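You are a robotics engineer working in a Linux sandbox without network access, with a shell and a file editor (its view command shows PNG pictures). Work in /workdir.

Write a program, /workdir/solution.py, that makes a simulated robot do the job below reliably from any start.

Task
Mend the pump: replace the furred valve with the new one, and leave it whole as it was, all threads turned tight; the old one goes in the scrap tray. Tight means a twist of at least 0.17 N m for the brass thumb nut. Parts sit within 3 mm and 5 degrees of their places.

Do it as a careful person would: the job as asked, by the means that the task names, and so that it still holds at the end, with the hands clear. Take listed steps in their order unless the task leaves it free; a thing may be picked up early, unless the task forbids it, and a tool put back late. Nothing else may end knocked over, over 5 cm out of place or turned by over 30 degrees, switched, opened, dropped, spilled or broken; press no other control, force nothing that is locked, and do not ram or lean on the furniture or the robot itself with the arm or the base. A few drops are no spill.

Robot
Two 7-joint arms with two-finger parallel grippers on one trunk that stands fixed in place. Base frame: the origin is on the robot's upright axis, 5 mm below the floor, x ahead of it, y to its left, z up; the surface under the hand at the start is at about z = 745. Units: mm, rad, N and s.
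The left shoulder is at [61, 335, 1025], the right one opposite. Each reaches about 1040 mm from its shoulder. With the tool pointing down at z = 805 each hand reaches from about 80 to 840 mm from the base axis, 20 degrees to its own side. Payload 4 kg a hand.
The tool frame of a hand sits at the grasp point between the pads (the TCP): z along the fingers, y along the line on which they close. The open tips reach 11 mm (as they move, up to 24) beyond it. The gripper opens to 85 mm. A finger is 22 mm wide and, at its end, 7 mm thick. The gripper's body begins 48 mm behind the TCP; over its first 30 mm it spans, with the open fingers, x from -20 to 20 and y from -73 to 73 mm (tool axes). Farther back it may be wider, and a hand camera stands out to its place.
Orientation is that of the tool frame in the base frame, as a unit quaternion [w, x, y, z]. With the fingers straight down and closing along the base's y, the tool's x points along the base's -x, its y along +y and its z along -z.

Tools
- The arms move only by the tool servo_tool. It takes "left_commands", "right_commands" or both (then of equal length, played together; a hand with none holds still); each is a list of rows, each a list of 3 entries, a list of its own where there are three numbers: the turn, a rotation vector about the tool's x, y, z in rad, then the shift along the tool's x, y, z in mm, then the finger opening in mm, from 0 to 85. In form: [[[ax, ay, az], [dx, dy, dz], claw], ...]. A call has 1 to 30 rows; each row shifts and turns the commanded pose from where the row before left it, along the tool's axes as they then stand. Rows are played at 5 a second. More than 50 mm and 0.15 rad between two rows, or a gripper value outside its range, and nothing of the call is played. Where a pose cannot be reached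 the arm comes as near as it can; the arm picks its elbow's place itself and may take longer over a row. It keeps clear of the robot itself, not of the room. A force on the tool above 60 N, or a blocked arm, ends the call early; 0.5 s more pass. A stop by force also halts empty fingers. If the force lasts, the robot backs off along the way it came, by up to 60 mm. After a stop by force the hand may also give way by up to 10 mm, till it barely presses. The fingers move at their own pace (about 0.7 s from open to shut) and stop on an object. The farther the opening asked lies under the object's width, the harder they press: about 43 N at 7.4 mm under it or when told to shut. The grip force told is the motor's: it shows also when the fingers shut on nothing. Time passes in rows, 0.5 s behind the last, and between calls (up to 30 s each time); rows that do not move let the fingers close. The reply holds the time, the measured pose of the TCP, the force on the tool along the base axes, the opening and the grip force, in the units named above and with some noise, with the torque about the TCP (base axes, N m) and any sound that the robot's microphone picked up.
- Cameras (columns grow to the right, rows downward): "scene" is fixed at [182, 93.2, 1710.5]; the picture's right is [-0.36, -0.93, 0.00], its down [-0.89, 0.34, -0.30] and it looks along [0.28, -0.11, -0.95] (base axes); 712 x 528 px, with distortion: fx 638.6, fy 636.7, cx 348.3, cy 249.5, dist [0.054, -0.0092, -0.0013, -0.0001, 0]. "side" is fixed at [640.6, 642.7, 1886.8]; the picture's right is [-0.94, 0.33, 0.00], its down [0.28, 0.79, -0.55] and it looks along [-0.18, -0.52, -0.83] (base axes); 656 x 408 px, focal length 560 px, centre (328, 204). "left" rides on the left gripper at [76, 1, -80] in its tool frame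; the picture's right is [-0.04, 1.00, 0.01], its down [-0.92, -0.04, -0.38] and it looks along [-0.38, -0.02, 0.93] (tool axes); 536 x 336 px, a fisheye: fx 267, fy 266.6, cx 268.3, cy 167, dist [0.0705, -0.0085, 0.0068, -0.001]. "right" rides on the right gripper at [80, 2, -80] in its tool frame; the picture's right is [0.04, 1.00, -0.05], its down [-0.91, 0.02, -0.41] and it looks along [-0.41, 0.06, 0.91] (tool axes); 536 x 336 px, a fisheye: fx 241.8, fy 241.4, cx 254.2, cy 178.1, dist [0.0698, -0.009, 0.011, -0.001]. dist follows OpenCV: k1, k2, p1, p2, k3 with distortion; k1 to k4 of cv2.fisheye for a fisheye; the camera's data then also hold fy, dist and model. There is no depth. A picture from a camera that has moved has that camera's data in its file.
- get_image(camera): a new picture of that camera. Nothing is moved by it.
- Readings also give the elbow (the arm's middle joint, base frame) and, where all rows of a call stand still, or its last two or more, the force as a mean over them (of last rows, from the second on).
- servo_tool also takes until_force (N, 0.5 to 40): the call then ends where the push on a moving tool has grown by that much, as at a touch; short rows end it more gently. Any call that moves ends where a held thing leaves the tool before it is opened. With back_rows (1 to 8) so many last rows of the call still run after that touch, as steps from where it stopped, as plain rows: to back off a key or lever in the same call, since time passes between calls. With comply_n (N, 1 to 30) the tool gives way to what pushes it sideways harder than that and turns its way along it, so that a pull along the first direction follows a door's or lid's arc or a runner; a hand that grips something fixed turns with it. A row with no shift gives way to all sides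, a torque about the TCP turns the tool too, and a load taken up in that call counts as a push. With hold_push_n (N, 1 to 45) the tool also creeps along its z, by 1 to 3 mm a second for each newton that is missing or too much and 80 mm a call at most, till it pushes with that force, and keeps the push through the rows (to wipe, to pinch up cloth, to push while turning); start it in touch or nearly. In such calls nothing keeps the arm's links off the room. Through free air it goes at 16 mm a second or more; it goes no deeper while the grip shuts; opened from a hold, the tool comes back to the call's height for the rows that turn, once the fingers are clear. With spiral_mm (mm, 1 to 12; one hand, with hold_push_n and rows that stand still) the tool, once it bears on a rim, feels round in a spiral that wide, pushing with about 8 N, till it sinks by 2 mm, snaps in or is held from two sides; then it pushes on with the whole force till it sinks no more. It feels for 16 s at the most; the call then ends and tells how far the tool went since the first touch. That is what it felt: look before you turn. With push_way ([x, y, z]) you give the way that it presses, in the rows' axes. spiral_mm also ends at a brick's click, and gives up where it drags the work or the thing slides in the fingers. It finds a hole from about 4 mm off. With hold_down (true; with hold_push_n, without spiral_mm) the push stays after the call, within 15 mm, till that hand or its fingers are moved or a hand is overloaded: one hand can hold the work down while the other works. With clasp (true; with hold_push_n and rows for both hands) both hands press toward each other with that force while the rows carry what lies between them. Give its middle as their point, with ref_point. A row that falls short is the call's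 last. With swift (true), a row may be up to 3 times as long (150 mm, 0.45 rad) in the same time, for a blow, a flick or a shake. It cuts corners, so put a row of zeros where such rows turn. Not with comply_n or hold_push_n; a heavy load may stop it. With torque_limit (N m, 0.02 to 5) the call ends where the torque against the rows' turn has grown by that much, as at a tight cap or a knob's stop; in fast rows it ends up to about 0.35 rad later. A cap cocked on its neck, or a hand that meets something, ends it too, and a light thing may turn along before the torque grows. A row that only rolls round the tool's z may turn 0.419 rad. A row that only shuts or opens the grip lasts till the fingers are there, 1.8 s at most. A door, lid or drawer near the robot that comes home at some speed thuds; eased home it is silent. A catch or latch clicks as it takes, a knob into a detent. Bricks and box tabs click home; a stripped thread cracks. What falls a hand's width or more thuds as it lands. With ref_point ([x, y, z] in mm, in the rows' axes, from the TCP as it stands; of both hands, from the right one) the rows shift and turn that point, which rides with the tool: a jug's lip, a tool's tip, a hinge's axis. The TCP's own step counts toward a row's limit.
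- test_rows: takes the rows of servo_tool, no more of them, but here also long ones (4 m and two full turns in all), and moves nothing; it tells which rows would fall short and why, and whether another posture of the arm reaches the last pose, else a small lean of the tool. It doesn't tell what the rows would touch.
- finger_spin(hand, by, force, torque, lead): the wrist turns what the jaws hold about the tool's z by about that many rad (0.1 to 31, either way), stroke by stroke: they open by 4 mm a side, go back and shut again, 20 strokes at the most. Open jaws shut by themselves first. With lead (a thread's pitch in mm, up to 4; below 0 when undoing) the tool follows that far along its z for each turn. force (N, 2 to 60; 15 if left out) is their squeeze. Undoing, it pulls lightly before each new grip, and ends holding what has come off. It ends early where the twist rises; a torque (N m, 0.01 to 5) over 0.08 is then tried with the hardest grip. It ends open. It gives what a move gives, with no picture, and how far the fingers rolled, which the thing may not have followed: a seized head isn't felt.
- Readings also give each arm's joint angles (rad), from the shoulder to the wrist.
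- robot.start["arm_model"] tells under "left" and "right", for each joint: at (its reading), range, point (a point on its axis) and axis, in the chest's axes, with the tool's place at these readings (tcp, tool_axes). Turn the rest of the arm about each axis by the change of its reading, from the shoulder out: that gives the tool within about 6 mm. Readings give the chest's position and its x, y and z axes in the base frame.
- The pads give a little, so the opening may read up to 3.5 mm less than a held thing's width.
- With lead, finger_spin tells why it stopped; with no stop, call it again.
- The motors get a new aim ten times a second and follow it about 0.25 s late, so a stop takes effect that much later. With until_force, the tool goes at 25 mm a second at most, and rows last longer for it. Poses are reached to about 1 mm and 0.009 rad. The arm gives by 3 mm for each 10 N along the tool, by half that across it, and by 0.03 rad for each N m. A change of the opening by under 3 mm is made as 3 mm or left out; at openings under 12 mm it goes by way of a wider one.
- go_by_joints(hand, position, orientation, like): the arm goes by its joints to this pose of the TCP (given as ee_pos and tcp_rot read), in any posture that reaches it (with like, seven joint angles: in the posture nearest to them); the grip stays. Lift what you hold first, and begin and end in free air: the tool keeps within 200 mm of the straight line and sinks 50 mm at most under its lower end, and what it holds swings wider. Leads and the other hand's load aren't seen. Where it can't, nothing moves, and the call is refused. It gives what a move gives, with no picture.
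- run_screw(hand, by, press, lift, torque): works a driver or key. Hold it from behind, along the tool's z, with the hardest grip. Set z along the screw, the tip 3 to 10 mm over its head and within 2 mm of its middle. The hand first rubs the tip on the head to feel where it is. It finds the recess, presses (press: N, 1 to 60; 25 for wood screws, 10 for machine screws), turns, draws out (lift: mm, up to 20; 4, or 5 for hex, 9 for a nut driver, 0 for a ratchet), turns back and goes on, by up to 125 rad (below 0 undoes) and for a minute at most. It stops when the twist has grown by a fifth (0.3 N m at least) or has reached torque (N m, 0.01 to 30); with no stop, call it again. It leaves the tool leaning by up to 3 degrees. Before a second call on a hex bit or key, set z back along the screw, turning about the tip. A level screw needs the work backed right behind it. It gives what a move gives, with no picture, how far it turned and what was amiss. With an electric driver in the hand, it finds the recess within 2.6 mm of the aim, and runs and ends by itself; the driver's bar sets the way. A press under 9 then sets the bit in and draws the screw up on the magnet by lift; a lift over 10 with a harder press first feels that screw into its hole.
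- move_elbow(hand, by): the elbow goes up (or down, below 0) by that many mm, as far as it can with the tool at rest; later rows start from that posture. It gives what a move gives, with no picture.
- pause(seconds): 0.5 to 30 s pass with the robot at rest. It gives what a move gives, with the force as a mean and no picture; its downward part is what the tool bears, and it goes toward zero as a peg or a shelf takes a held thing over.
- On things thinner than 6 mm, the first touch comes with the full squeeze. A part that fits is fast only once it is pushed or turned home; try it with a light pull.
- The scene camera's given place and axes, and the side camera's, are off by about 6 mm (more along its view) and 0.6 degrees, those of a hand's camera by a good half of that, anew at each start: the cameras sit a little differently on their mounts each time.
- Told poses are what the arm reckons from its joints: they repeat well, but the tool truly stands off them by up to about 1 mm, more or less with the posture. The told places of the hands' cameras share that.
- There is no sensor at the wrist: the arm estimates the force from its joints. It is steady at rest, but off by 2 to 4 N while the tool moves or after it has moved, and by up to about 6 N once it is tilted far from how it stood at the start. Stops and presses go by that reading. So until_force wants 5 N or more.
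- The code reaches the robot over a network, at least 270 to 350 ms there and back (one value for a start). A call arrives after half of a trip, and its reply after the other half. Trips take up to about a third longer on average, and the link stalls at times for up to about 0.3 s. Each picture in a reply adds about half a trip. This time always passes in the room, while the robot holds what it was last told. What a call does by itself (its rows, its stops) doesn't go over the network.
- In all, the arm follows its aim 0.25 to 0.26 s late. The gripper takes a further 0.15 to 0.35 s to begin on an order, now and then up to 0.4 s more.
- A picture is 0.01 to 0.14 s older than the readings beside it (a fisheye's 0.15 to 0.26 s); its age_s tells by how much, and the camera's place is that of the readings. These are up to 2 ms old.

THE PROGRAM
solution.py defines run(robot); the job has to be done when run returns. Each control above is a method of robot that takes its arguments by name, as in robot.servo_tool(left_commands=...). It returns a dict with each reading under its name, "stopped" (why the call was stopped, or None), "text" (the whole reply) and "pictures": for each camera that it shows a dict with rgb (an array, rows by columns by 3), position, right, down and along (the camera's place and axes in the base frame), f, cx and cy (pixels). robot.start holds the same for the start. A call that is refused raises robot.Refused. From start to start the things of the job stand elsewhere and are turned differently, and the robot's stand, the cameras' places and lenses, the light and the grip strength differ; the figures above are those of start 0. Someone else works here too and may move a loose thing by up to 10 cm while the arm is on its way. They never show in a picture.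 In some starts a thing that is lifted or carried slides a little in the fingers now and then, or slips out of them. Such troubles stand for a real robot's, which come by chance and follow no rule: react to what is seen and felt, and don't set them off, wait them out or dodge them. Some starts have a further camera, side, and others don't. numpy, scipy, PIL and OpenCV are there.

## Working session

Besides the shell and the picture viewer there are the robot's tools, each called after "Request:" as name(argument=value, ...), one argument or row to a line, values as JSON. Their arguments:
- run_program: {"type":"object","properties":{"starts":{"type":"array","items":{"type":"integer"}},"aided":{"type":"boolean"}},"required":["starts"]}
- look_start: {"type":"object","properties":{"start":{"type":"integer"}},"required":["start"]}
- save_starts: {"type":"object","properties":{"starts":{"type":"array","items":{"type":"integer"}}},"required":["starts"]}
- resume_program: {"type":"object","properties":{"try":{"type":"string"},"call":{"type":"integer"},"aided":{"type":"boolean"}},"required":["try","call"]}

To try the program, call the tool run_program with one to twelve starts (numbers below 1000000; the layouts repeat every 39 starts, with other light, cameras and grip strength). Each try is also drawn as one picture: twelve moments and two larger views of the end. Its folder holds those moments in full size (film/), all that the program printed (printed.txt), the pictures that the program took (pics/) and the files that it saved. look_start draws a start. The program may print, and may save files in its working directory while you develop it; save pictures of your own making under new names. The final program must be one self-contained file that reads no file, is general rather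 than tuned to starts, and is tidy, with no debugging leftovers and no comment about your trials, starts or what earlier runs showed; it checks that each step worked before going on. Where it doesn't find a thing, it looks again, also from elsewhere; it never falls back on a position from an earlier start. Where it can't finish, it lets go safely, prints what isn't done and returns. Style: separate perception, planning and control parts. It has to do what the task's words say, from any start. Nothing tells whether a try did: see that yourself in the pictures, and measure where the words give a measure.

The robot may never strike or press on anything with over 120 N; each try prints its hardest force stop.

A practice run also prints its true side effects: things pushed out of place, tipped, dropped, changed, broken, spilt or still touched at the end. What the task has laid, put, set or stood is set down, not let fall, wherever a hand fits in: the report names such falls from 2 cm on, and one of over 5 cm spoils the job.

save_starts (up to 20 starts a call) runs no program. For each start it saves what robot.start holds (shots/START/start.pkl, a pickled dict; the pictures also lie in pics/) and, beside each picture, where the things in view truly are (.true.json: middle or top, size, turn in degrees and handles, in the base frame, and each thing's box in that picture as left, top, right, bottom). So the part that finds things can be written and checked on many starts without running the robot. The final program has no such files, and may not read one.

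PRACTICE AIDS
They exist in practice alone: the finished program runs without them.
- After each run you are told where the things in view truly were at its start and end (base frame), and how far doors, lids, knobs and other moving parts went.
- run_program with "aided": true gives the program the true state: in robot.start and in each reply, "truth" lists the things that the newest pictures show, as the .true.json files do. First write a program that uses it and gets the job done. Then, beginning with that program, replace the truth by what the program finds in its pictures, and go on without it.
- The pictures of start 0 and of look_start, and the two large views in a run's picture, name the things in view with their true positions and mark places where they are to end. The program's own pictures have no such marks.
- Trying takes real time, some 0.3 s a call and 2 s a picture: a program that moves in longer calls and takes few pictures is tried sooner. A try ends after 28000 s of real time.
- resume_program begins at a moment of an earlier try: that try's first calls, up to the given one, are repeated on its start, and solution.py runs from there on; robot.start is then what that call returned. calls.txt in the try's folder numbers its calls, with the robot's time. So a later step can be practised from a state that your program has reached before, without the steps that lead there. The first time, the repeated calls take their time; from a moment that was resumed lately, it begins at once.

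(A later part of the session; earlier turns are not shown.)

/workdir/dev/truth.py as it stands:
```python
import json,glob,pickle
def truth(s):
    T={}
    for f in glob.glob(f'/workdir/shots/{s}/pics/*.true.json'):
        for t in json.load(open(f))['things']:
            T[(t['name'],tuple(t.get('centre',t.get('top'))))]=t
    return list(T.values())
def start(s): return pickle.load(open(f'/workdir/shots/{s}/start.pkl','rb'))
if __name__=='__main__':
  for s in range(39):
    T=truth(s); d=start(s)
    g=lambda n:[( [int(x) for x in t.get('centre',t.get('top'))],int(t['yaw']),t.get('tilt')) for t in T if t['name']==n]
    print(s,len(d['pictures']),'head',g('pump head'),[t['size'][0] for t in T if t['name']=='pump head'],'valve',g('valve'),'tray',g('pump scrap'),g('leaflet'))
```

```bash
cd /workdir && sed -n 421,1000p src/d_control.py
```

```text
        raise Trouble(f'the {part.shape.name} is not to be seen')

    def measure(self, shape, guess):
        """The pose of a part near the guess, from two views, or None if they disagree."""
        hand, rays = self.hand, []
        yaw = hand.reach.nearest_yaw(guess.foot, bearing(self.pump.foot - guess.foot))
        for aside in (45, -45):
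            hand.hover(guess.foot + aside * heading(yaw + math.pi / 2), yaw)
            view = hand.look()
            sightings = find_parts(view, shape, guess.foot, 12)
            if not sightings:
                return None
            seen = sightings[0]
            seen.yaw = guess.yaw + wrap(seen.yaw - guess.yaw, shape.symmetry)
            rays += (measure_marks(view, shape, seen.foot, seen.yaw, 3)
                     or [Ray(view, *mark) for mark in enumerate(shape.marks_at(seen.foot, seen.yaw))])
        pose, miss = fit_pose(rays, shape, guess, (20, 20))
        return pose if miss < 1.5 and -5 < pose.foot[2] - guess.foot[2] < 20 else None

    # Handling loose parts

    def pick_up(self, part):
        self.use(self.hand_for(part.pose.foot))
        self.locate(part)
        if self.hand_for(part.pose.foot) is not self.hand:
            return self.pick_up(part)
        hand, shape, pose = self.hand, part.shape, part.pose
        opening = shape.grip_width + GRIP_PLAY + 4
        turns, dislikes = grip_turns(shape)
        yaw, _ = self.surroundings(but=part).stance(
            hand.reach, pose.foot + shape.grip_height * UP, opening, pose.yaw + turns, dislikes)
        hand.hover(pose.foot, yaw, opening)
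        hand.move(Leg(to=pose.foot + (shape.height + 25) * UP, pace=25))
        if abs(pose.foot[2] - self.pump.foot[2]) < 2:
            pose.foot = at_height(pose.foot, self.pump.foot[2])
        view = hand.look()
        if not any(apart(seen.foot, pose.foot) < 5 for seen in find_parts(view, shape, pose.foot, 5)):
            raise Trouble(f'the {shape.name} has been moved')
        rays = measure_marks(view, shape, pose.foot, pose.yaw, 4)
        if rays:
            part.pose = pose = fit_pose(rays, shape, pose, (3, 0.3))[0]
        hand.move(Leg(to=pose.foot + (shape.height + 4) * UP, pace=12))
        if hand.lower(pose.foot[2] + shape.grip_height):
            if hand.tip[2] > pose.foot[2] + shape.grip_height + 3:
                raise Trouble(f'something is in the way at the {shape.name}')
            hand.move(Leg(rise=2))
        hand.grip(part)
        self.turn_in_hand = wrap(pose.yaw - hand.yaw, shape.symmetry)
        hand.move(Leg(rise=8, pace=4))
        hand.check_hold()

    def fetch(self, part, destination):
        """Pick a part up with a hand that can take it to its destination."""
        self.pick_up(part)
        hand = self.hand_for(destination)
        if hand is not self.hand:
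            self.park(self.hands)
            self.use(hand)
            self.pick_up(part)

    def set_down(self, foot, yaw):
        """Put the held part down there and let go, unless it meets something higher."""
        hand = self.hand
        part, shape = hand.held, hand.held.shape
        hand.hover(foot, yaw)
        hand.move(Leg(to=foot + (shape.grip_height + 50) * UP, pace=25))
        hand.check_hold()
        height = foot[2] + shape.grip_height
        if hand.lower(height + 11) or hand.feel(height, 3) > 10:
            return False
        hand.check_hold()
        part.pose = Pose(at_height(hand.tip, foot[2]), hand.yaw + self.turn_in_hand)
        hand.release()
        hand.move(Leg(rise=shape.height, pace=15))
        return True

    def park(self, hands=None):
        """Set the held part down on free bench, in reach of these hands."""
        hand, part = self.hand, self.hand.held
        reaches = [each.reach for each in hands or [hand]]
        looked_at = None
        for _ in range(2 * ATTEMPTS):
            around_it = self.surroundings(but=part)
            if self.head.fitted:
                kept = around_it.parking_spot(self.head.shape.radius, reaches)
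                around_it.columns = np.vstack([around_it.columns, *Part(self.head.shape, Pose(kept, 0)).columns()])
            spot = at_height(around_it.parking_spot(part.shape.radius, reaches), self.pump.foot[2])
            yaw, _ = around_it.stance(hand.reach, spot + part.shape.grip_height * UP,
                                      part.shape.grip_width + GRIP_PLAY, around(24))
            if looked_at is None or apart(looked_at, spot) > 25:
                hand.hover(spot + 55 * heading(yaw), yaw)
                hand.check_hold()
                self.bench.add(hand.look(), [(hand.tip - 10 * UP, part.shape.radius + 12)])
                looked_at = spot
            elif self.set_down(spot, yaw):
                return
            else:
                self.blocked.append((*spot[:2], 30, spot[2], hand.tip[2]))
        raise Trouble(f'no place was found for the {part.shape.name}')

    def free_hand(self):
        """After a mishap: leave what the hand holds where it is safe, and rise clear."""
        hand, part = self.hand, self.hand.held
        try:
            hand.move(Leg(), Leg(), bound=True)
            hand.check_hold()
            if hand.held and not part.fitted:
                self.park()
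            elif hand.opening == SHUT and hand.width > 3:
                hand.release()
        except Trouble:
            hand.move(Leg(), Leg(), bound=True)
            if hand.held and hand.width > 0.6 * part.shape.grip_width:
                raise
            hand.held = None
        hand.hover(hand.goal)

    def pose_in_hand(self):
        """How the held part sits in the fingers now, by the hand's camera."""
        hand, shape = self.hand, self.hand.held.shape
        guess = Pose(hand.tip - shape.grip_height * UP, hand.yaw + self.turn_in_hand)
        rays = measure_marks(hand.look(), shape, guess.foot, guess.yaw, 5 + 0.1 * shape.radius)
        pose = fit_pose(rays, shape, guess, (0.5, 3))[0] if rays else None
        if not pose or np.linalg.norm(pose.foot - guess.foot) > 2 or pose.tilt > 0.06:
            raise Trouble(f'the {shape.name} has shifted in the fingers')
        self.turn_in_hand = pose.yaw - hand.yaw
        return pose

    def insert(self, height, drop, force):
        """Lower the held valve or head into the pump, in line with it, and press it home."""
        hand, part, pump = self.hand, self.hand.held, self.pump
        tip = pump.on_axis(height) + part.shape.grip_height * UP
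        middle = hand.reach.middle_yaw(tip)
        hand.hover(tip, middle + wrap(pump.yaw - self.turn_in_hand - middle, part.shape.symmetry))
        hand.move(Leg(to=tip + (drop + 8) * UP, pace=10))
        hand.check_hold()
        pose = self.pose_in_hand()
        hand.move(Leg(to=hand.goal + at_height(tip - pose.foot, 0),
                      yaw=hand.goal_yaw + wrap(pump.yaw - pose.yaw, part.shape.symmetry)))
        if hand.feel(tip[2], 2, force) > 2:
            raise Trouble(f'the {part.shape.name} did not go home')
        hand.check_hold()
        part.fitted, part.pose = True, Pose(pump.on_axis(height), pump.yaw)
        hand.release()
        hand.hover(tip)

    def extract(self, part, height):
        """Lift the head or a valve out of the pump."""
        self.use(self.hand_for(self.pump.on_axis(KNOB_HEIGHT)))
        hand, pump, shape = self.hand, self.pump, part.shape
        foot = pump.on_axis(height)
        middle = hand.reach.middle_yaw(foot)
        hand.hover(foot, middle + wrap(pump.yaw - middle, TAU / 3), shape.grip_width + GRIP_PLAY)
        hand.move(Leg(to=foot + (shape.height + 4) * UP, pace=15))
        if hand.lower(foot[2] + shape.grip_height):
            hand.move(Leg(rise=1))
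        hand.grip(part)
        self.turn_in_hand = wrap(pump.yaw - hand.yaw, shape.symmetry)
        if hand.move(Leg(rise=26, pace=4), until_force=20):
            raise Trouble(f'the {shape.name} does not come out')
        hand.check_hold()
        part.fitted = False

    # Threads

    def take_hold_of_nut(self, index, foot_z, twist):
        hand, shape = self.hand, self.nuts[index].shape
        foot = at_height(self.pump.nut_tops[index], foot_z)
        hand.hover(foot, hand.reach.middle_yaw(foot) + twist, shape.grip_width + GRIP_PLAY)
        hand.move(Leg(to=foot + (shape.height + 4) * UP, pace=15))
        if hand.lower(foot_z + shape.grip_height):
            hand.move(Leg(rise=shape.grip_height))
        hand.grip(self.nuts[index])

    def nut_is_caught(self):
        """Pull lightly at the gripped nut; on its thread it holds the hand back."""
        hand, start = self.hand, self.hand.goal
        before = hand.tip[2]
        hand.move(Leg(rise=4, pace=4), Leg(), bound=True)
        caught = hand.tip[2] < max(before, start[2]) + 2.5
        if caught:
            hand.move(Leg(to=start), bound=True)
        return caught

    def grip_anew(self, turn):
        """Let go of the nut on its thread, turn the wrist back and take it again."""
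        hand = self.hand
        hand.move(Leg(opening=hand.held.shape.grip_width + GRIP_PLAY),
                  Leg(yaw=hand.goal_yaw + turn, roll=0.4))
        hand.grip(hand.held)

    def unscrew(self, index, foot_z):
        hand, nut = self.hand, self.nuts[index]
        lead = THREAD_PITCH * STROKE / TAU
        self.take_hold_of_nut(index, foot_z, -STROKE / 2)
        for _ in range(math.ceil(1.8 * THREAD_LENGTH / lead)):
            hand.move(Leg(rise=lead, yaw=hand.goal_yaw + STROKE, roll=0.4), bound=True)
            self.pump.nut_tops[index, 2] += lead
            if not self.nut_is_caught():
                hand.move(Leg(rise=12, pace=4))
                hand.check_hold()
                nut.fitted, nut.pose = False, Pose(hand.tip, hand.yaw)
                self.turn_in_hand = 0.0
                return
            self.grip_anew(-STROKE)
        raise Trouble('a thumb nut does not come off')

    def start_thread(self, index):
        hand, nut, pump = self.hand, self.nuts[index], self.pump
        tip = at_height(pump.nut_tops[index],
                        pump.level(PLATE_HEIGHT + THREAD_LENGTH) + nut.shape.grip_height)
        hand.hover(tip, hand.reach.middle_yaw(tip) + STROKE / 2)
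        hand.move(Leg(to=tip + 10 * UP, pace=15))
        hand.check_hold()
        self.pose_in_hand()
        if hand.feel(tip[2], 3) > 4:
            raise Trouble('the thumb nut does not sit on its stud')
        hand.move(Leg(rise=-1), Leg(rise=-THREAD_PITCH, yaw=hand.goal_yaw - STROKE, roll=0.3),
                  Leg(rise=1), bound=True)
        if not self.nut_is_caught():
            raise Trouble('the thumb nut has not caught its thread')
        nut.fitted = True

    def run_down(self):
        """Turn the gripped nut down till it bears."""
        hand, pump = self.hand, self.pump
        lead = THREAD_PITCH * STROKE / TAU
        lowest = pump.level(PLATE_HEIGHT) + hand.held.shape.grip_height
        tip = hand.goal
        first_yaw = hand.reach.middle_yaw(tip) + STROKE / 2
        for _ in range(math.ceil(1.5 * THREAD_LENGTH / lead)):
            self.grip_anew(first_yaw - hand.goal_yaw)
            tip = at_height(tip, max(lowest, tip[2] - lead))
            if hand.move(Leg(to=tip, yaw=first_yaw - STROKE, roll=0.3), bound=True,
                         torque_limit=0.8 * TIGHT_TORQUE):
                hand.move(Leg(opening=hand.held.shape.grip_width + GRIP_PLAY), Leg(to=tip))
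                self.grip_anew(first_yaw - STROKE / 3 - hand.goal_yaw)
                if hand.move(Leg(yaw=hand.goal_yaw - 1.0, roll=0.04), bound=True,
                             torque_limit=TIGHT_TORQUE):
                    hand.move(Leg(yaw=hand.goal_yaw - 0.08, roll=0.04), bound=True)
                    return
        raise Trouble('a thumb nut does not come tight')

    # The steps

    def remove_nut(self, index):
        nut = self.nuts[index]
        if nut.fitted:
            self.use(self.hand_for(self.pump.nut_tops[index]))
            self.unscrew(index, self.pump.nut_tops[index, 2] - nut.shape.height)
        else:
            self.pick_up(nut)
        self.park()

    def remove_head(self):
        if self.head.fitted:
            self.extract(self.head, BODY_HEIGHT)
        else:
            self.pick_up(self.head)
        self.park()

    def in_tray(self, part):
        self.use(self.hand_for(self.tray.foot))
        self.locate(part)
        self.locate_tray()
        offset = (part.pose.foot - self.tray.foot) @ rotation(self.tray.yaw * UP)
        return np.all(abs(offset[:2]) < np.flip(TRAY_SIZE) / 2 - 0.7 * part.shape.radius)

    def scrap_old_valve(self):
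        valve = self.old_valve
        if valve.fitted:
            self.extract(valve, SEAT_HEIGHT)
            if self.hand_for(self.tray.foot) is not self.hand:
                self.park(self.hands)
                self.use(self.other_hand)
                self.pick_up(valve)
        elif self.in_tray(valve):
            return
        else:
            self.fetch(valve, self.tray.foot)
        self.locate_tray()
        floor = at_height(self.tray.foot, self.pump.foot[2] + TRAY_FLOOR)
        yaw, _ = self.surroundings(but=valve).stance(
            self.hand.reach, floor + valve.shape.grip_height * UP,
            valve.shape.grip_width + GRIP_PLAY, around(24))
        if not self.set_down(floor, yaw) or not self.in_tray(valve):
            raise Trouble('the furred valve is not in the tray')

    def fit_new_valve(self):
        valve = self.new_valve
        if valve.fitted:
            self.extract(valve, SEAT_HEIGHT)
        else:
            self.fetch(valve, self.pump.on_axis(KNOB_HEIGHT))
        self.insert(SEAT_HEIGHT, BODY_HEIGHT - SEAT_HEIGHT, 12)
        pose = self.measure(valve.shape, valve.pose)
        if (not pose or np.linalg.norm(pose.foot - valve.pose.foot) > 2.5
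                or max(pose.tilt, abs(pose.yaw - valve.pose.yaw)) > math.radians(3.5)):
            raise Trouble('the new valve does not sit right')

    def fit_head(self):
        if self.head.fitted:
            self.extract(self.head, BODY_HEIGHT)
        else:
            self.fetch(self.head, self.pump.on_axis(KNOB_HEIGHT))
        self.insert(BODY_HEIGHT, STUD_HEIGHT - BODY_HEIGHT, 8)
        knob = self.pump.on_axis(KNOB_HEIGHT)
        if abs(self.touch_top(knob, 3) - knob[2]) > 2:
            raise Trouble('the pump head does not sit right')

    def fit_nut(self, index):
        nut = self.nuts[index]
        top = at_height(self.pump.nut_tops[index], self.pump.level(PLATE_HEIGHT + NUT.height))
        if nut.fitted:
            self.take_hold_of_nut(index, self.touch_top(top + 4 * UP, 6) - nut.shape.height, 0.0)
        else:
            self.fetch(nut, top)
            self.start_thread(index)
        self.run_down()
        self.hand.release()
        felt = self.touch_top(top + 3 * UP, 6)
        if felt > top[2] + 1.8:
            self.unscrew(index, felt - nut.shape.height)
            raise Trouble('a thumb nut jammed before it was down')

    def withdraw(self):
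        """Let go safely and take the hands clear."""
        hand = self.hand
        if hand.held:
            try:
                self.free_hand()
            except Trouble:
                hand.lower(self.pump.foot[2])
                hand.release()
        hand.rest()


SURVEY = ((2.6, 110, 20, 0), (1.75, 40, 0, 25), (0.9, 110, 30, 0), (0.0, 40, 25, -20),
          (-0.9, 110, 30, 0), (-1.75, 40, -15, 0), (-2.6, 50, 20, 25))


def run(robot):
    job = Job(robot)
    steps = job.steps()
    try:
        while steps:
            job.attempt(steps[0][1])
            steps.pop(0)
    except (Trouble, robot.Refused) as trouble:
        job.hand.adopt_pose()
        print(f'Gave up: {trouble}.')
    job.withdraw()
    print('Not done: ' + '; '.join(name for name, _ in steps) + '.' if steps else 'The pump is mended.')
```

```bash
cd /workdir && ls; ls tries | tail -20; ls tries/014_start36; grep -n "thud" tries/014_start36/log.txt | head; awk '/> unscrew/{f=1} f' tries/014_start36/log.txt | cut -c1-210 | sed -n 1,110p
```

```text
dev
log.txt
pics
runs
shots
solution.py
src
start0ls: cannot access 'tries': No such file or directory
ls: cannot access 'tries/014_start36': No such file or directory
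grep: tries/014_start36/log.txt: No such file or directory
awk: fatal: cannot open file `tries/014_start36/log.txt' for reading: No such file or directory
```

```bash
cd /workdir && cat dev/lib.py dev/mont.py; head -40 dev/tab.txt
```

```text
import glob,pickle,sys,time
for f in sorted(glob.glob('/workdir/src/[a-d]_*.py')): exec(compile(open(f).read(),f,'exec'))
np.set_printoptions(precision=2, suppress=True, linewidth=200)
from truth import truth,start
S=[13,20,36,19,28,7,8,21,3,6,24,30]
def load(s,side): return pickle.load(open(f'/workdir/runs/013_start{s}/{side}_pics.pkl','rb'))
def things(T,n): return [t for t in (T['truth'] if isinstance(T,dict) else T) if t['name']==n]
def circ(N):
    N=np.array(N); return np.linalg.solve(np.c_[2*N[:,:2],np.ones(3)],(N[:,:2]**2).sum(1))[:2]
def save(name,ims,cols):
    ims=[np.clip(i if i.ndim==3 else np.dstack([i*255.]*3),0,255).astype(np.uint8) for i in ims]
    while len(ims)%cols: ims.append(ims[0]*0)
    cv2.imwrite(name,np.vstack([np.hstack(ims[i:i+cols]) for i in range(0,len(ims),cols)])[...,::-1])
def V(P,mount=np.zeros(6)): return View(P,mount,(P['tip'],P['R'],P['w']) if P.get('model')=='fisheye' and 'w' in P else None)
def views(d):
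    out=[]
    with open(f'/workdir/runs/{d}/views.pkl','rb') as f:
        while 1:
            try: Q=pickle.load(f)
            except EOFError: return out
            Q['rgb']=cv2.imdecode(Q['png'],1); Q['v']=V(Q,Q['mount']); out.append(Q)
import sys,pickle,cv2,numpy as np
# mont.py pkl out scale cols idx...
P=pickle.load(open(sys.argv[1],'rb')); sc=float(sys.argv[3]); cols=int(sys.argv[4])
idx=[int(i) for i in sys.argv[5:]] or range(len(P))
ims=[]
for i in idx:
    m=cv2.resize(np.ascontiguousarray(P[i]['rgb'][...,::-1]),(int(536*sc),int(336*sc)),interpolation=cv2.INTER_CUBIC if sc>1 else cv2.INTER_AREA)
    cv2.putText(m,f"{i} {P[i].get('tag','')}",(5,18),0,0.55,(0,255,255),2); ims.append(m)
while len(ims)%cols: ims.append(ims[0]*0)
cv2.imwrite(sys.argv[2],np.vstack([np.hstack(ims[i:i+cols]) for i in range(0,len(ims),cols)]))
== 0 ['scene', 'right', 'left', 'side'] [ 182.    93.2 1710.5] [433.1, 153.9, 1128.0] [432.8, -155.2, 1126.8]
    brass thumb nut [413.0, -20.0, 858.0] [24.0, 24.0, 14.0] -93.0 0 [850.0, 865.0]
    brass thumb nut [417.0, 56.0, 858.0] [24.0, 24.0, 14.0] -93.0 0 [850.0, 865.0]
    brass thumb nut [493.0, 14.0, 858.0] [24.0, 24.0, 14.0] -93.0 0 [850.0, 865.0]
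    pump head [454.0, 16.0, 859.0] [135.0, 100.0, 44.0] -93.0 0 [837.0, 881.0]
    pump scrap [435.0, -149.0, 749.0] [89.0, 115.0] -77.0 None None
    scrap tray [435.0, -149.0, 757.0] [95.0, 121.0, 24.0] -77.0 0 [745.0, 769.0]
    valve [534.0, 131.0, 757.0] [54.0, 54.0, 23.0] 55.0 0 [745.0, 768.0]
    others ['sealing washer', 'spacer holder', 'spacer tube', 'vent dome']
== 1 ['scene', 'right', 'left', 'side'] [  89.1   13.1 1705.8] [403.1, 221.9, 1110.1] [434.8, -149.4, 1113.6]
    brass thumb nut [383.0, 72.0, 854.0] [24.0, 24.0, 15.0] 112.0 0 [846.0, 861.0]
    brass thumb nut [388.0, -5.0, 855.0] [24.0, 24.0, 15.0] 177.0 0 [848.0, 862.0]
    brass thumb nut [464.0, 38.0, 854.0] [24.0, 24.0, 15.0] 125.0 0 [847.0, 861.0]
    pump head [425.0, 36.0, 855.0] [136.0, 101.0, 45.0] -87.0 0 [832.0, 877.0]
    pump scrap [396.0, -80.0, 744.0] [88.0, 114.0] 81.0 None None
    scrap tray [396.0, -80.0, 752.0] [94.0, 120.0, 24.0] 81.0 0 [740.0, 764.0]
    valve [573.0, 77.0, 752.0] [55.0, 55.0, 23.0] 8.0 0 [740.0, 763.0]
    others ['sealing washer', 'spacer holder', 'spacer tube', 'vent dome']
== 2 ['scene', 'right', 'left', 'side'] [ 305.5  -99.8 1765.7] [445.5, 110.2, 1088.6] [419.7, -187.2, 1084.9]
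    brass thumb nut [458.0, -73.0, 860.0] [24.0, 24.0, 14.0] -52.0 0 [853.0, 867.0]
    brass thumb nut [476.0, 1.0, 861.0] [24.0, 24.0, 14.0] -121.0 0 [854.0, 868.0]
    brass thumb nut [542.0, -55.0, 860.0] [24.0, 24.0, 14.0] -61.0 0 [853.0, 867.0]
    pump head [504.0, -45.0, 860.0] [134.0, 99.0, 44.0] -104.0 0 [838.0, 882.0]
    pump scrap [619.0, -118.0, 751.0] [93.0, 122.0] -69.0 None None
    scrap tray [619.0, -118.0, 759.0] [99.0, 128.0, 23.0] -69.0 0 [747.0, 771.0]
    valve [469.0, 100.0, 759.0] [54.0, 54.0, 23.0] -46.0 0 [747.0, 770.0]
    others ['sealing washer', 'spacer holder', 'spacer tube', 'vent dome']
== 3 ['scene', 'right', 'left', 'side'] [ 214.3   27.  2066.3] [464.4, 282.4, 1100.1] [432.7, -155.6, 1117.6]
    brass thumb nut [510.0, 121.0, 854.0] [24.0, 24.0, 14.0] 124.0 0 [847.0, 862.0]
    brass thumb nut [518.0, 46.0, 853.0] [24.0, 24.0, 14.0] -85.0 0 [846.0, 860.0]
    brass thumb nut [591.0, 91.0, 855.0] [24.0, 24.0, 14.0] -137.0 0 [847.0, 862.0]
    pump head [553.0, 87.0, 854.0] [135.0, 100.0, 44.0] -85.0 0 [832.0, 877.0]
    pump scrap [567.0, -60.0, 745.0] [94.0, 124.0] -93.0 None None
    scrap tray [567.0, -60.0, 753.0] [100.0, 130.0, 24.0] -93.0 0 [741.0, 765.0]
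    valve [652.0, 82.0, 753.0] [54.0, 54.0, 23.0] 160.0 0 [741.0, 764.0]
    others ['sealing washer', 'spacer holder', 'spacer tube']
== 4 ['scene', 'right', 'left', 'side'] [ 264.6   38.8 1721.8] [419.3, 188.5, 1115.1] [434.1, -151.4, 1106.9]
    brass thumb nut [450.0, 2.0, 851.0] [24.0, 24.0, 14.0] 56.0 0 [843.0, 858.0]
    brass thumb nut [497.0, -58.0, 851.0] [24.0, 24.0, 14.0] -87.0 0 [844.0, 858.0]
    brass thumb nut [535.0, 20.0, 851.0] [24.0, 24.0, 14.0] 6.0 0 [843.0, 858.0]
```

```bash
cd /workdir && ls runs | tail -8; ls runs/014_start36 runs/014_start36/film; grep -n "thud" runs/014_start36/log.txt | cut -c1-200 | head; awk '/> unscrew/{f=1} f' runs/014_start36/log.txt | cut -c1-170 | sed -n 1,100p
```

```text
013_start30
013_start36
013_start6
013_start7
013_start8
014_start0
014_start19
014_start36
runs/014_start36:
calls.txt
film
film.png
log.txt
pics
printed.txt
solution.py
views.pkl

runs/014_start36/film:
00_0s.png
01_24s.png
02_43s.png
03_75s.png
04_110s.png
05_145s.png
06_171s.png
07_216s.png
08_274s.png
09_340s.png
10_404s.png
11_501s.png
111:  69  186.9        . r 2 [521.1  43.2 894.7] y75 l0.2 F [ 0.5  1.2 -0.4] T -0.07 w 0.0 g 34.0 heard: thud stopped in row 2 (right hand): the held thing left the tool; the commanded pose is now the
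116:  70  188.2      . r 2 [521.1  43.3 894.7] y75 l0.2 F [ 0.5  1.1 -0.4] T -0.06 w 0.0 g 34.6 heard: thud
  29   60.5   > unscrew 0 846.86
  29   60.5    > take_hold_of_nut 0 846.86 -2.62
  30   69.4        . r 30 [637.7   8.3 894.2] y161 l0.2 F [-1.8 -1.2  0.8] T -0.01 w 33.9 g 0.1
  31   73.2        . r 14 [703.9 -13.  894. ] y56 l2.5 F [-1.3 -0.8  0.1] T -0.05 w 33.9 g 0.0
  32   74.6        . r 2 [703.8 -12.4 865.4] y56 l1.6 F [ 0.8 -1.2 -0.2] T 0.0 w 33.9 g 0.0
  32   74.6     > lower 848.87
  33   76.5         . r 4 [703.8 -12.3 848.7] y56 l0.5 F [-0.7  1.2 -0.1] T 0.1 w 33.9 g 0.0
  33   76.5     < lower False
  34   78.0        . r 1 [703.9 -12.4 848.6] y56 l0.5 F [-0.5  1.3  0.2] T 0.11 w 24.1 g 43.4
  35   84.1       . r 14 [703.9 -12.6 849.2] y-4 l0.6 F [-0.9 -3.8 -0.5] T 0.01 w 24.1 g 42.8
  35   84.1    > nut_is_caught
  36   85.4        . r 2 [704.  -12.6 849.2] y-4 l0.5 F [-3.6 -3.  -7.1] T -0.01 w 24.1 g 42.8
  37   86.4        . r 1 [704.  -12.6 849.2] y-4 l0.5 F [-2.6 -2.1 -3.9] T -0.02 w 24.1 g 42.8
  37   86.4    < nut_is_caught True
  37   86.4    > grip_anew -5.24
  38   92.9        . r 15 [703.8 -12.2 849.7] y56 l0.8 F [ 0.4 -0.3 -0.6] T 0.08 w 33.9 g 0.0
  39   94.4        . r 1 [703.9 -12.3 849.6] y56 l0.8 F [1.5 0.  0.8] T 0.02 w 24.1 g 42.5
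  40  100.6       . r 14 [703.8 -12.7 850.5] y-4 l0.7 F [ 0.1 -2.3 -1.3] T 0.04 w 24.1 g 42.2
  40  100.6    > nut_is_caught
  41  101.8        . r 2 [703.7 -12.7 850.5] y-4 l0.5 F [-1.  -2.9 -6.9] T 0.07 w 24.1 g 42.8
  42  102.9        . r 1 [703.8 -12.7 850.5] y-4 l0.6 F [-0.3 -1.1 -2.6] T 0.08 w 24.1 g 42.9
  42  102.9    < nut_is_caught True
  42  102.9    > grip_anew -5.24
  43  109.6        . r 15 [704.1 -12.3 851.2] y56 l0.8 F [-1.1  0.1  2. ] T 0.01 w 33.9 g 0.0
  44  111.2        . r 1 [704.1 -12.2 851.1] y56 l0.8 F [-0.4  0.3  2. ] T 0.03 w 24.1 g 42.3
  45  117.4       . r 14 [704.5 -12.5 851.7] y-3 l0.7 F [ 2.8 -1.4  0.5] T -0.11 w 24.1 g 42.9
  45  117.4    > nut_is_caught
  46  118.6        . r 2 [704.5 -12.5 851.8] y-3 l0.7 F [ 3.8 -1.2 -4.2] T -0.09 w 24.1 g 42.6
  47  119.6        . r 1 [704.6 -12.5 851.7] y-3 l0.8 F [ 3.9 -1.  -0.2] T -0.08 w 24.1 g 43.2
  47  119.6    < nut_is_caught True
  47  119.6    > grip_anew -5.24
  48  126.5        . r 15 [703.1 -12.4 852.7] y56 l0.8 F [-0.1  0.3 -0.5] T -0.08 w 33.6 g 0.1
  49  127.9        . r 3 [703.1 -12.4 852.5] y56 l0.8 F [-0.2  0.4 -0.9] T -0.08 w 33.6 g 0.0
  50  129.3        . r 1 [703.6 -12.7 852.7] y56 l0.8 F [ 1.7 -1.1 -0.5] T -0.03 w 24.1 g 43.0
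  51  135.5       . r 14 [703.8 -12.6 852.9] y-4 l0.7 F [-0.8 -1.8  4.8] T -0.12 w 23.4 g 43.2
  51  135.5    > nut_is_caught
  52  136.7        . r 2 [703.8 -12.6 852.9] y-4 l0.7 F [ 0.7  0.2 -4. ] T 0.02 w 23.4 g 42.9
  53  137.8        . r 1 [703.8 -12.5 852.9] y-4 l0.6 F [-5.4 -2.5  0.5] T 0.0 w 23.4 g 43.0
  53  137.8    < nut_is_caught True
  53  137.8    > grip_anew -5.24
  54  145.1        . r 15 [704.5 -12.5 852.1] y56 l0.6 F [ 1.3 -0.1 -0.6] T 0.02 w 33.6 g 0.1
  55  146.7        . r 1 [704.3 -11.9 852.6] y56 l0.6 F [0.2 1.1 0.3] T -0.02 w 23.4 g 42.9
  56  152.8       . r 14 [704.7 -12.6 853.5] y-4 l0.8 F [ 0.6 -2.6  0.5] T -0.07 w 23.4 g 42.9
  56  152.8    > nut_is_caught
  57  154.1        . r 2 [704.7 -12.7 853.5] y-4 l0.7 F [-0.3 -3.7 -3.4] T -0.05 w 23.4 g 42.6
  58  155.3        . r 1 [704.7 -12.6 853.5] y-4 l0.8 F [ 0.9 -2.9  1. ] T -0.06 w 23.4 g 42.4
  58  155.3    < nut_is_caught True
  58  155.3    > grip_anew -5.24
  59  162.0        . r 15 [704.1 -11.8 854. ] y56 l0.8 F [-0.1  0.5  0.8] T -0.16 w 33.6 g 0.1
  60  163.4        . r 1 [704.2 -11.8 853.9] y56 l0.8 F [ 0.4  0.1 -0.7] T -0.12 w 23.4 g 43.0
  61  169.5       . r 14 [704.4 -12.3 854.5] y-4 l0.8 F [ 1.7 -2.3 -0.3] T -0.1 w 23.4 g 43.2
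  61  169.5    > nut_is_caught
  62  170.8        . r 2 [703.  -12.3 858.6] y-4 l0.9 F [ 0.1 -0.2  0.4] T -0.08 w 23.4 g 42.8
  62  170.8    < nut_is_caught False
  63  172.3       . r 3 [704.2 -12.  871.3] y-4 l1.5 F [-0.7  0.4 -0.7] T -0.16 w 23.4 g 42.2
  64  173.7       . r 3 [704.1 -11.7 870.5] y-4 l1.5 F [-1.6  0.3 -0.8] T -0.09 w 23.4 g 43.0
  64  173.7   > park
  65  180.7       . r 30 [576.7  71.3 896.1] y142 l0.3 F [ 1.  -0.9 -0.8] T -0.1 w 23.4 g 42.8
  66  183.3       . r 9 [537.3  96.8 895.7] y75 l0.2 F [ 0.  -0.1 -1.7] T -0.16 w 23.4 g 42.6
  67  184.8       . r 3 [537.3  96.8 895.9] y75 l0.2 F [-0.1 -0.2 -1.6] T -0.15 w 23.4 g 42.9
  68  184.8      PIC 8 park [('brass t', [537.0, 96.0, 900.0], -89.0, 1)]
  68  184.8    > set_down [521.6 43.4 739.6] -4.97
  69  186.9        . r 2 [521.1  43.2 894.7] y75 l0.2 F [ 0.5  1.2 -0.4] T -0.07 w 0.0 g 34.0 heard: thud stopped in row 2 (right hand): the held thing left the tool; the
  69  186.9    ! set_down Trouble('stopped in row 2 (right hand): the held thing left the tool; the commanded pose is now the measured one')
  69  186.9   ! park Trouble('stopped in row 2 (right hand): the held thing left the tool; the commanded pose is now the measured one')
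  69  186.9  ! remove_nut Trouble('stopped in row 2 (right hand): the held thing left the tool; the commanded pose is now the measured one')
  69  186.9  > free_hand
  70  188.2      . r 2 [521.1  43.3 894.7] y75 l0.2 F [ 0.5  1.1 -0.4] T -0.06 w 0.0 g 34.6 heard: thud
  71  189.5      . r 2 [521.1  43.3 894.6] y75 l0.2 F [ 0.5  1.1 -0.4] T -0.06 w 0.0 g 34.3
  72  190.5      . r 1 [521.1  43.3 894.6] y75 l0.2 F [ 0.5  1.1 -0.5] T -0.04 w 0.0 g 34.4
  72  190.5  > remove_nut 0
  72  190.5   > pick_up thumb nut
  72  190.5    > use right
  72  190.5    > locate thumb nut
  73  193.0        . r 6 [703.6 -11.7 923.8] y75 l4.2 F [-1.3 -1.3 -0.9] T 0.01 w 0.0 g 34.8
  74  193.0       PIC 9 search [('pump he', [665.0, -8.0, 854.0], -97.0, 0)]
  74  193.0     > measure thumb nut Pose([580.7  -8.7 739.6] yaw 0.0 tilt 0.0 s0.55)
  75  200.4         . r 30 [608.2  24.8 901. ] y-65 l0.3 F [-0.9 -0.5  1.6] T 0.09 w 0.0 g 34.7
  76  203.3         . r 9 [579.6  36.3 894.1] y2 l0.2 F [ 0.  -1.1  0.6] T -0.07 w 0.0 g 34.3
  77  203.3        PIC 10 measure [('brass t', [630.0, 35.0, 854.0], -51.0, 0)]
  77  203.3     > measure thumb nut Pose([594.7 120.3 739.6] yaw 0.0 tilt 0.0 s0.52)
  78  206.5         . r 9 [635.1 139.3 893.4] y-65 l6.9 F [-1.7 -2.1 -0.2] T 0.04 w 0.0 g 34.5
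  79  207.9         . r 3 [635.3 139.4 894.2] y-64 l7.0 F [-1.6 -0.9  0.1] T -0.01 w 0.0 g 34.3
  80  207.9        PIC 11 measure []
  80  207.9     > measure thumb nut Pose([579.7 137.3 739.6] yaw 0.0 tilt 0.0 s0.35)
  81  209.6         . r 1 [618.8 158.4 894.1] y-62 l6.9 F [-0.6 -2.5  0.4] T 0.06 w 0.0 g 34.4
  82  209.6        PIC 12 measure []
  83  212.6        . r 6 [703.8 -12.2 954. ] y-22 l6.2 F [-0.6  0.1  1.9] T -0.07 w 0.0 g 34.8
  84  212.6       PIC 13 search [('pump he', [665.0, -8.0, 854.0], -97.0, 0)]
  84  212.6     > measure thumb nut Pose([636.3  48.9 739.6] yaw 0.0 tilt 0.0 s0.54)
  85  215.7         . r 7 [678.3  64.1 894.1] y-71 l5.1 F [-1.8 -1.   1.2] T -0.03 w 0.0 g 34.6
  86  215.7        PIC 14 measure [('brass t', [630.0, 35.0, 854.0], -51.0, 0)]
  86  215.7     > measure thumb nut Pose([623.3 -66.1 739.6] yaw 0.0 tilt 0.0 s0.64)
  87  223.2         . r 30 [587.1 -41.  894.2] y69 l0.1 F [ 0.3 -1.   0.8] T -0.08 w 0.0 g 34.7
  88  224.2         . r 1 [584.  -44.4 894.4] y62 l0.1 F [-0.3  0.2 -1.9] T 0.09 w 0.0 g 34.3
  89  224.2        PIC 15 measure [('brass t', [621.0, -41.0, 853.0], -97.0, 0)]
  90  230.9        . r 26 [704.7 -11.7 954.3] y-108 l6.0 F [-0.5  0.7 -0.1] T -0.07 w 0.0 g 34.6
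  91  230.9       PIC 16 search [('pump he', [665.0, -8.0, 854.0], -97.0, 0)]
  91  230.9     > measure thumb nut Pose([586.9  22.5 739.6] yaw 0.0 tilt 0.0 s0.38)
  92  234.8         . r 12 [604.6  64.9 893.8] y-23 l0.3 F [0.8 1.1 2. ] T -0.08 w 0.0 g 34.2
```

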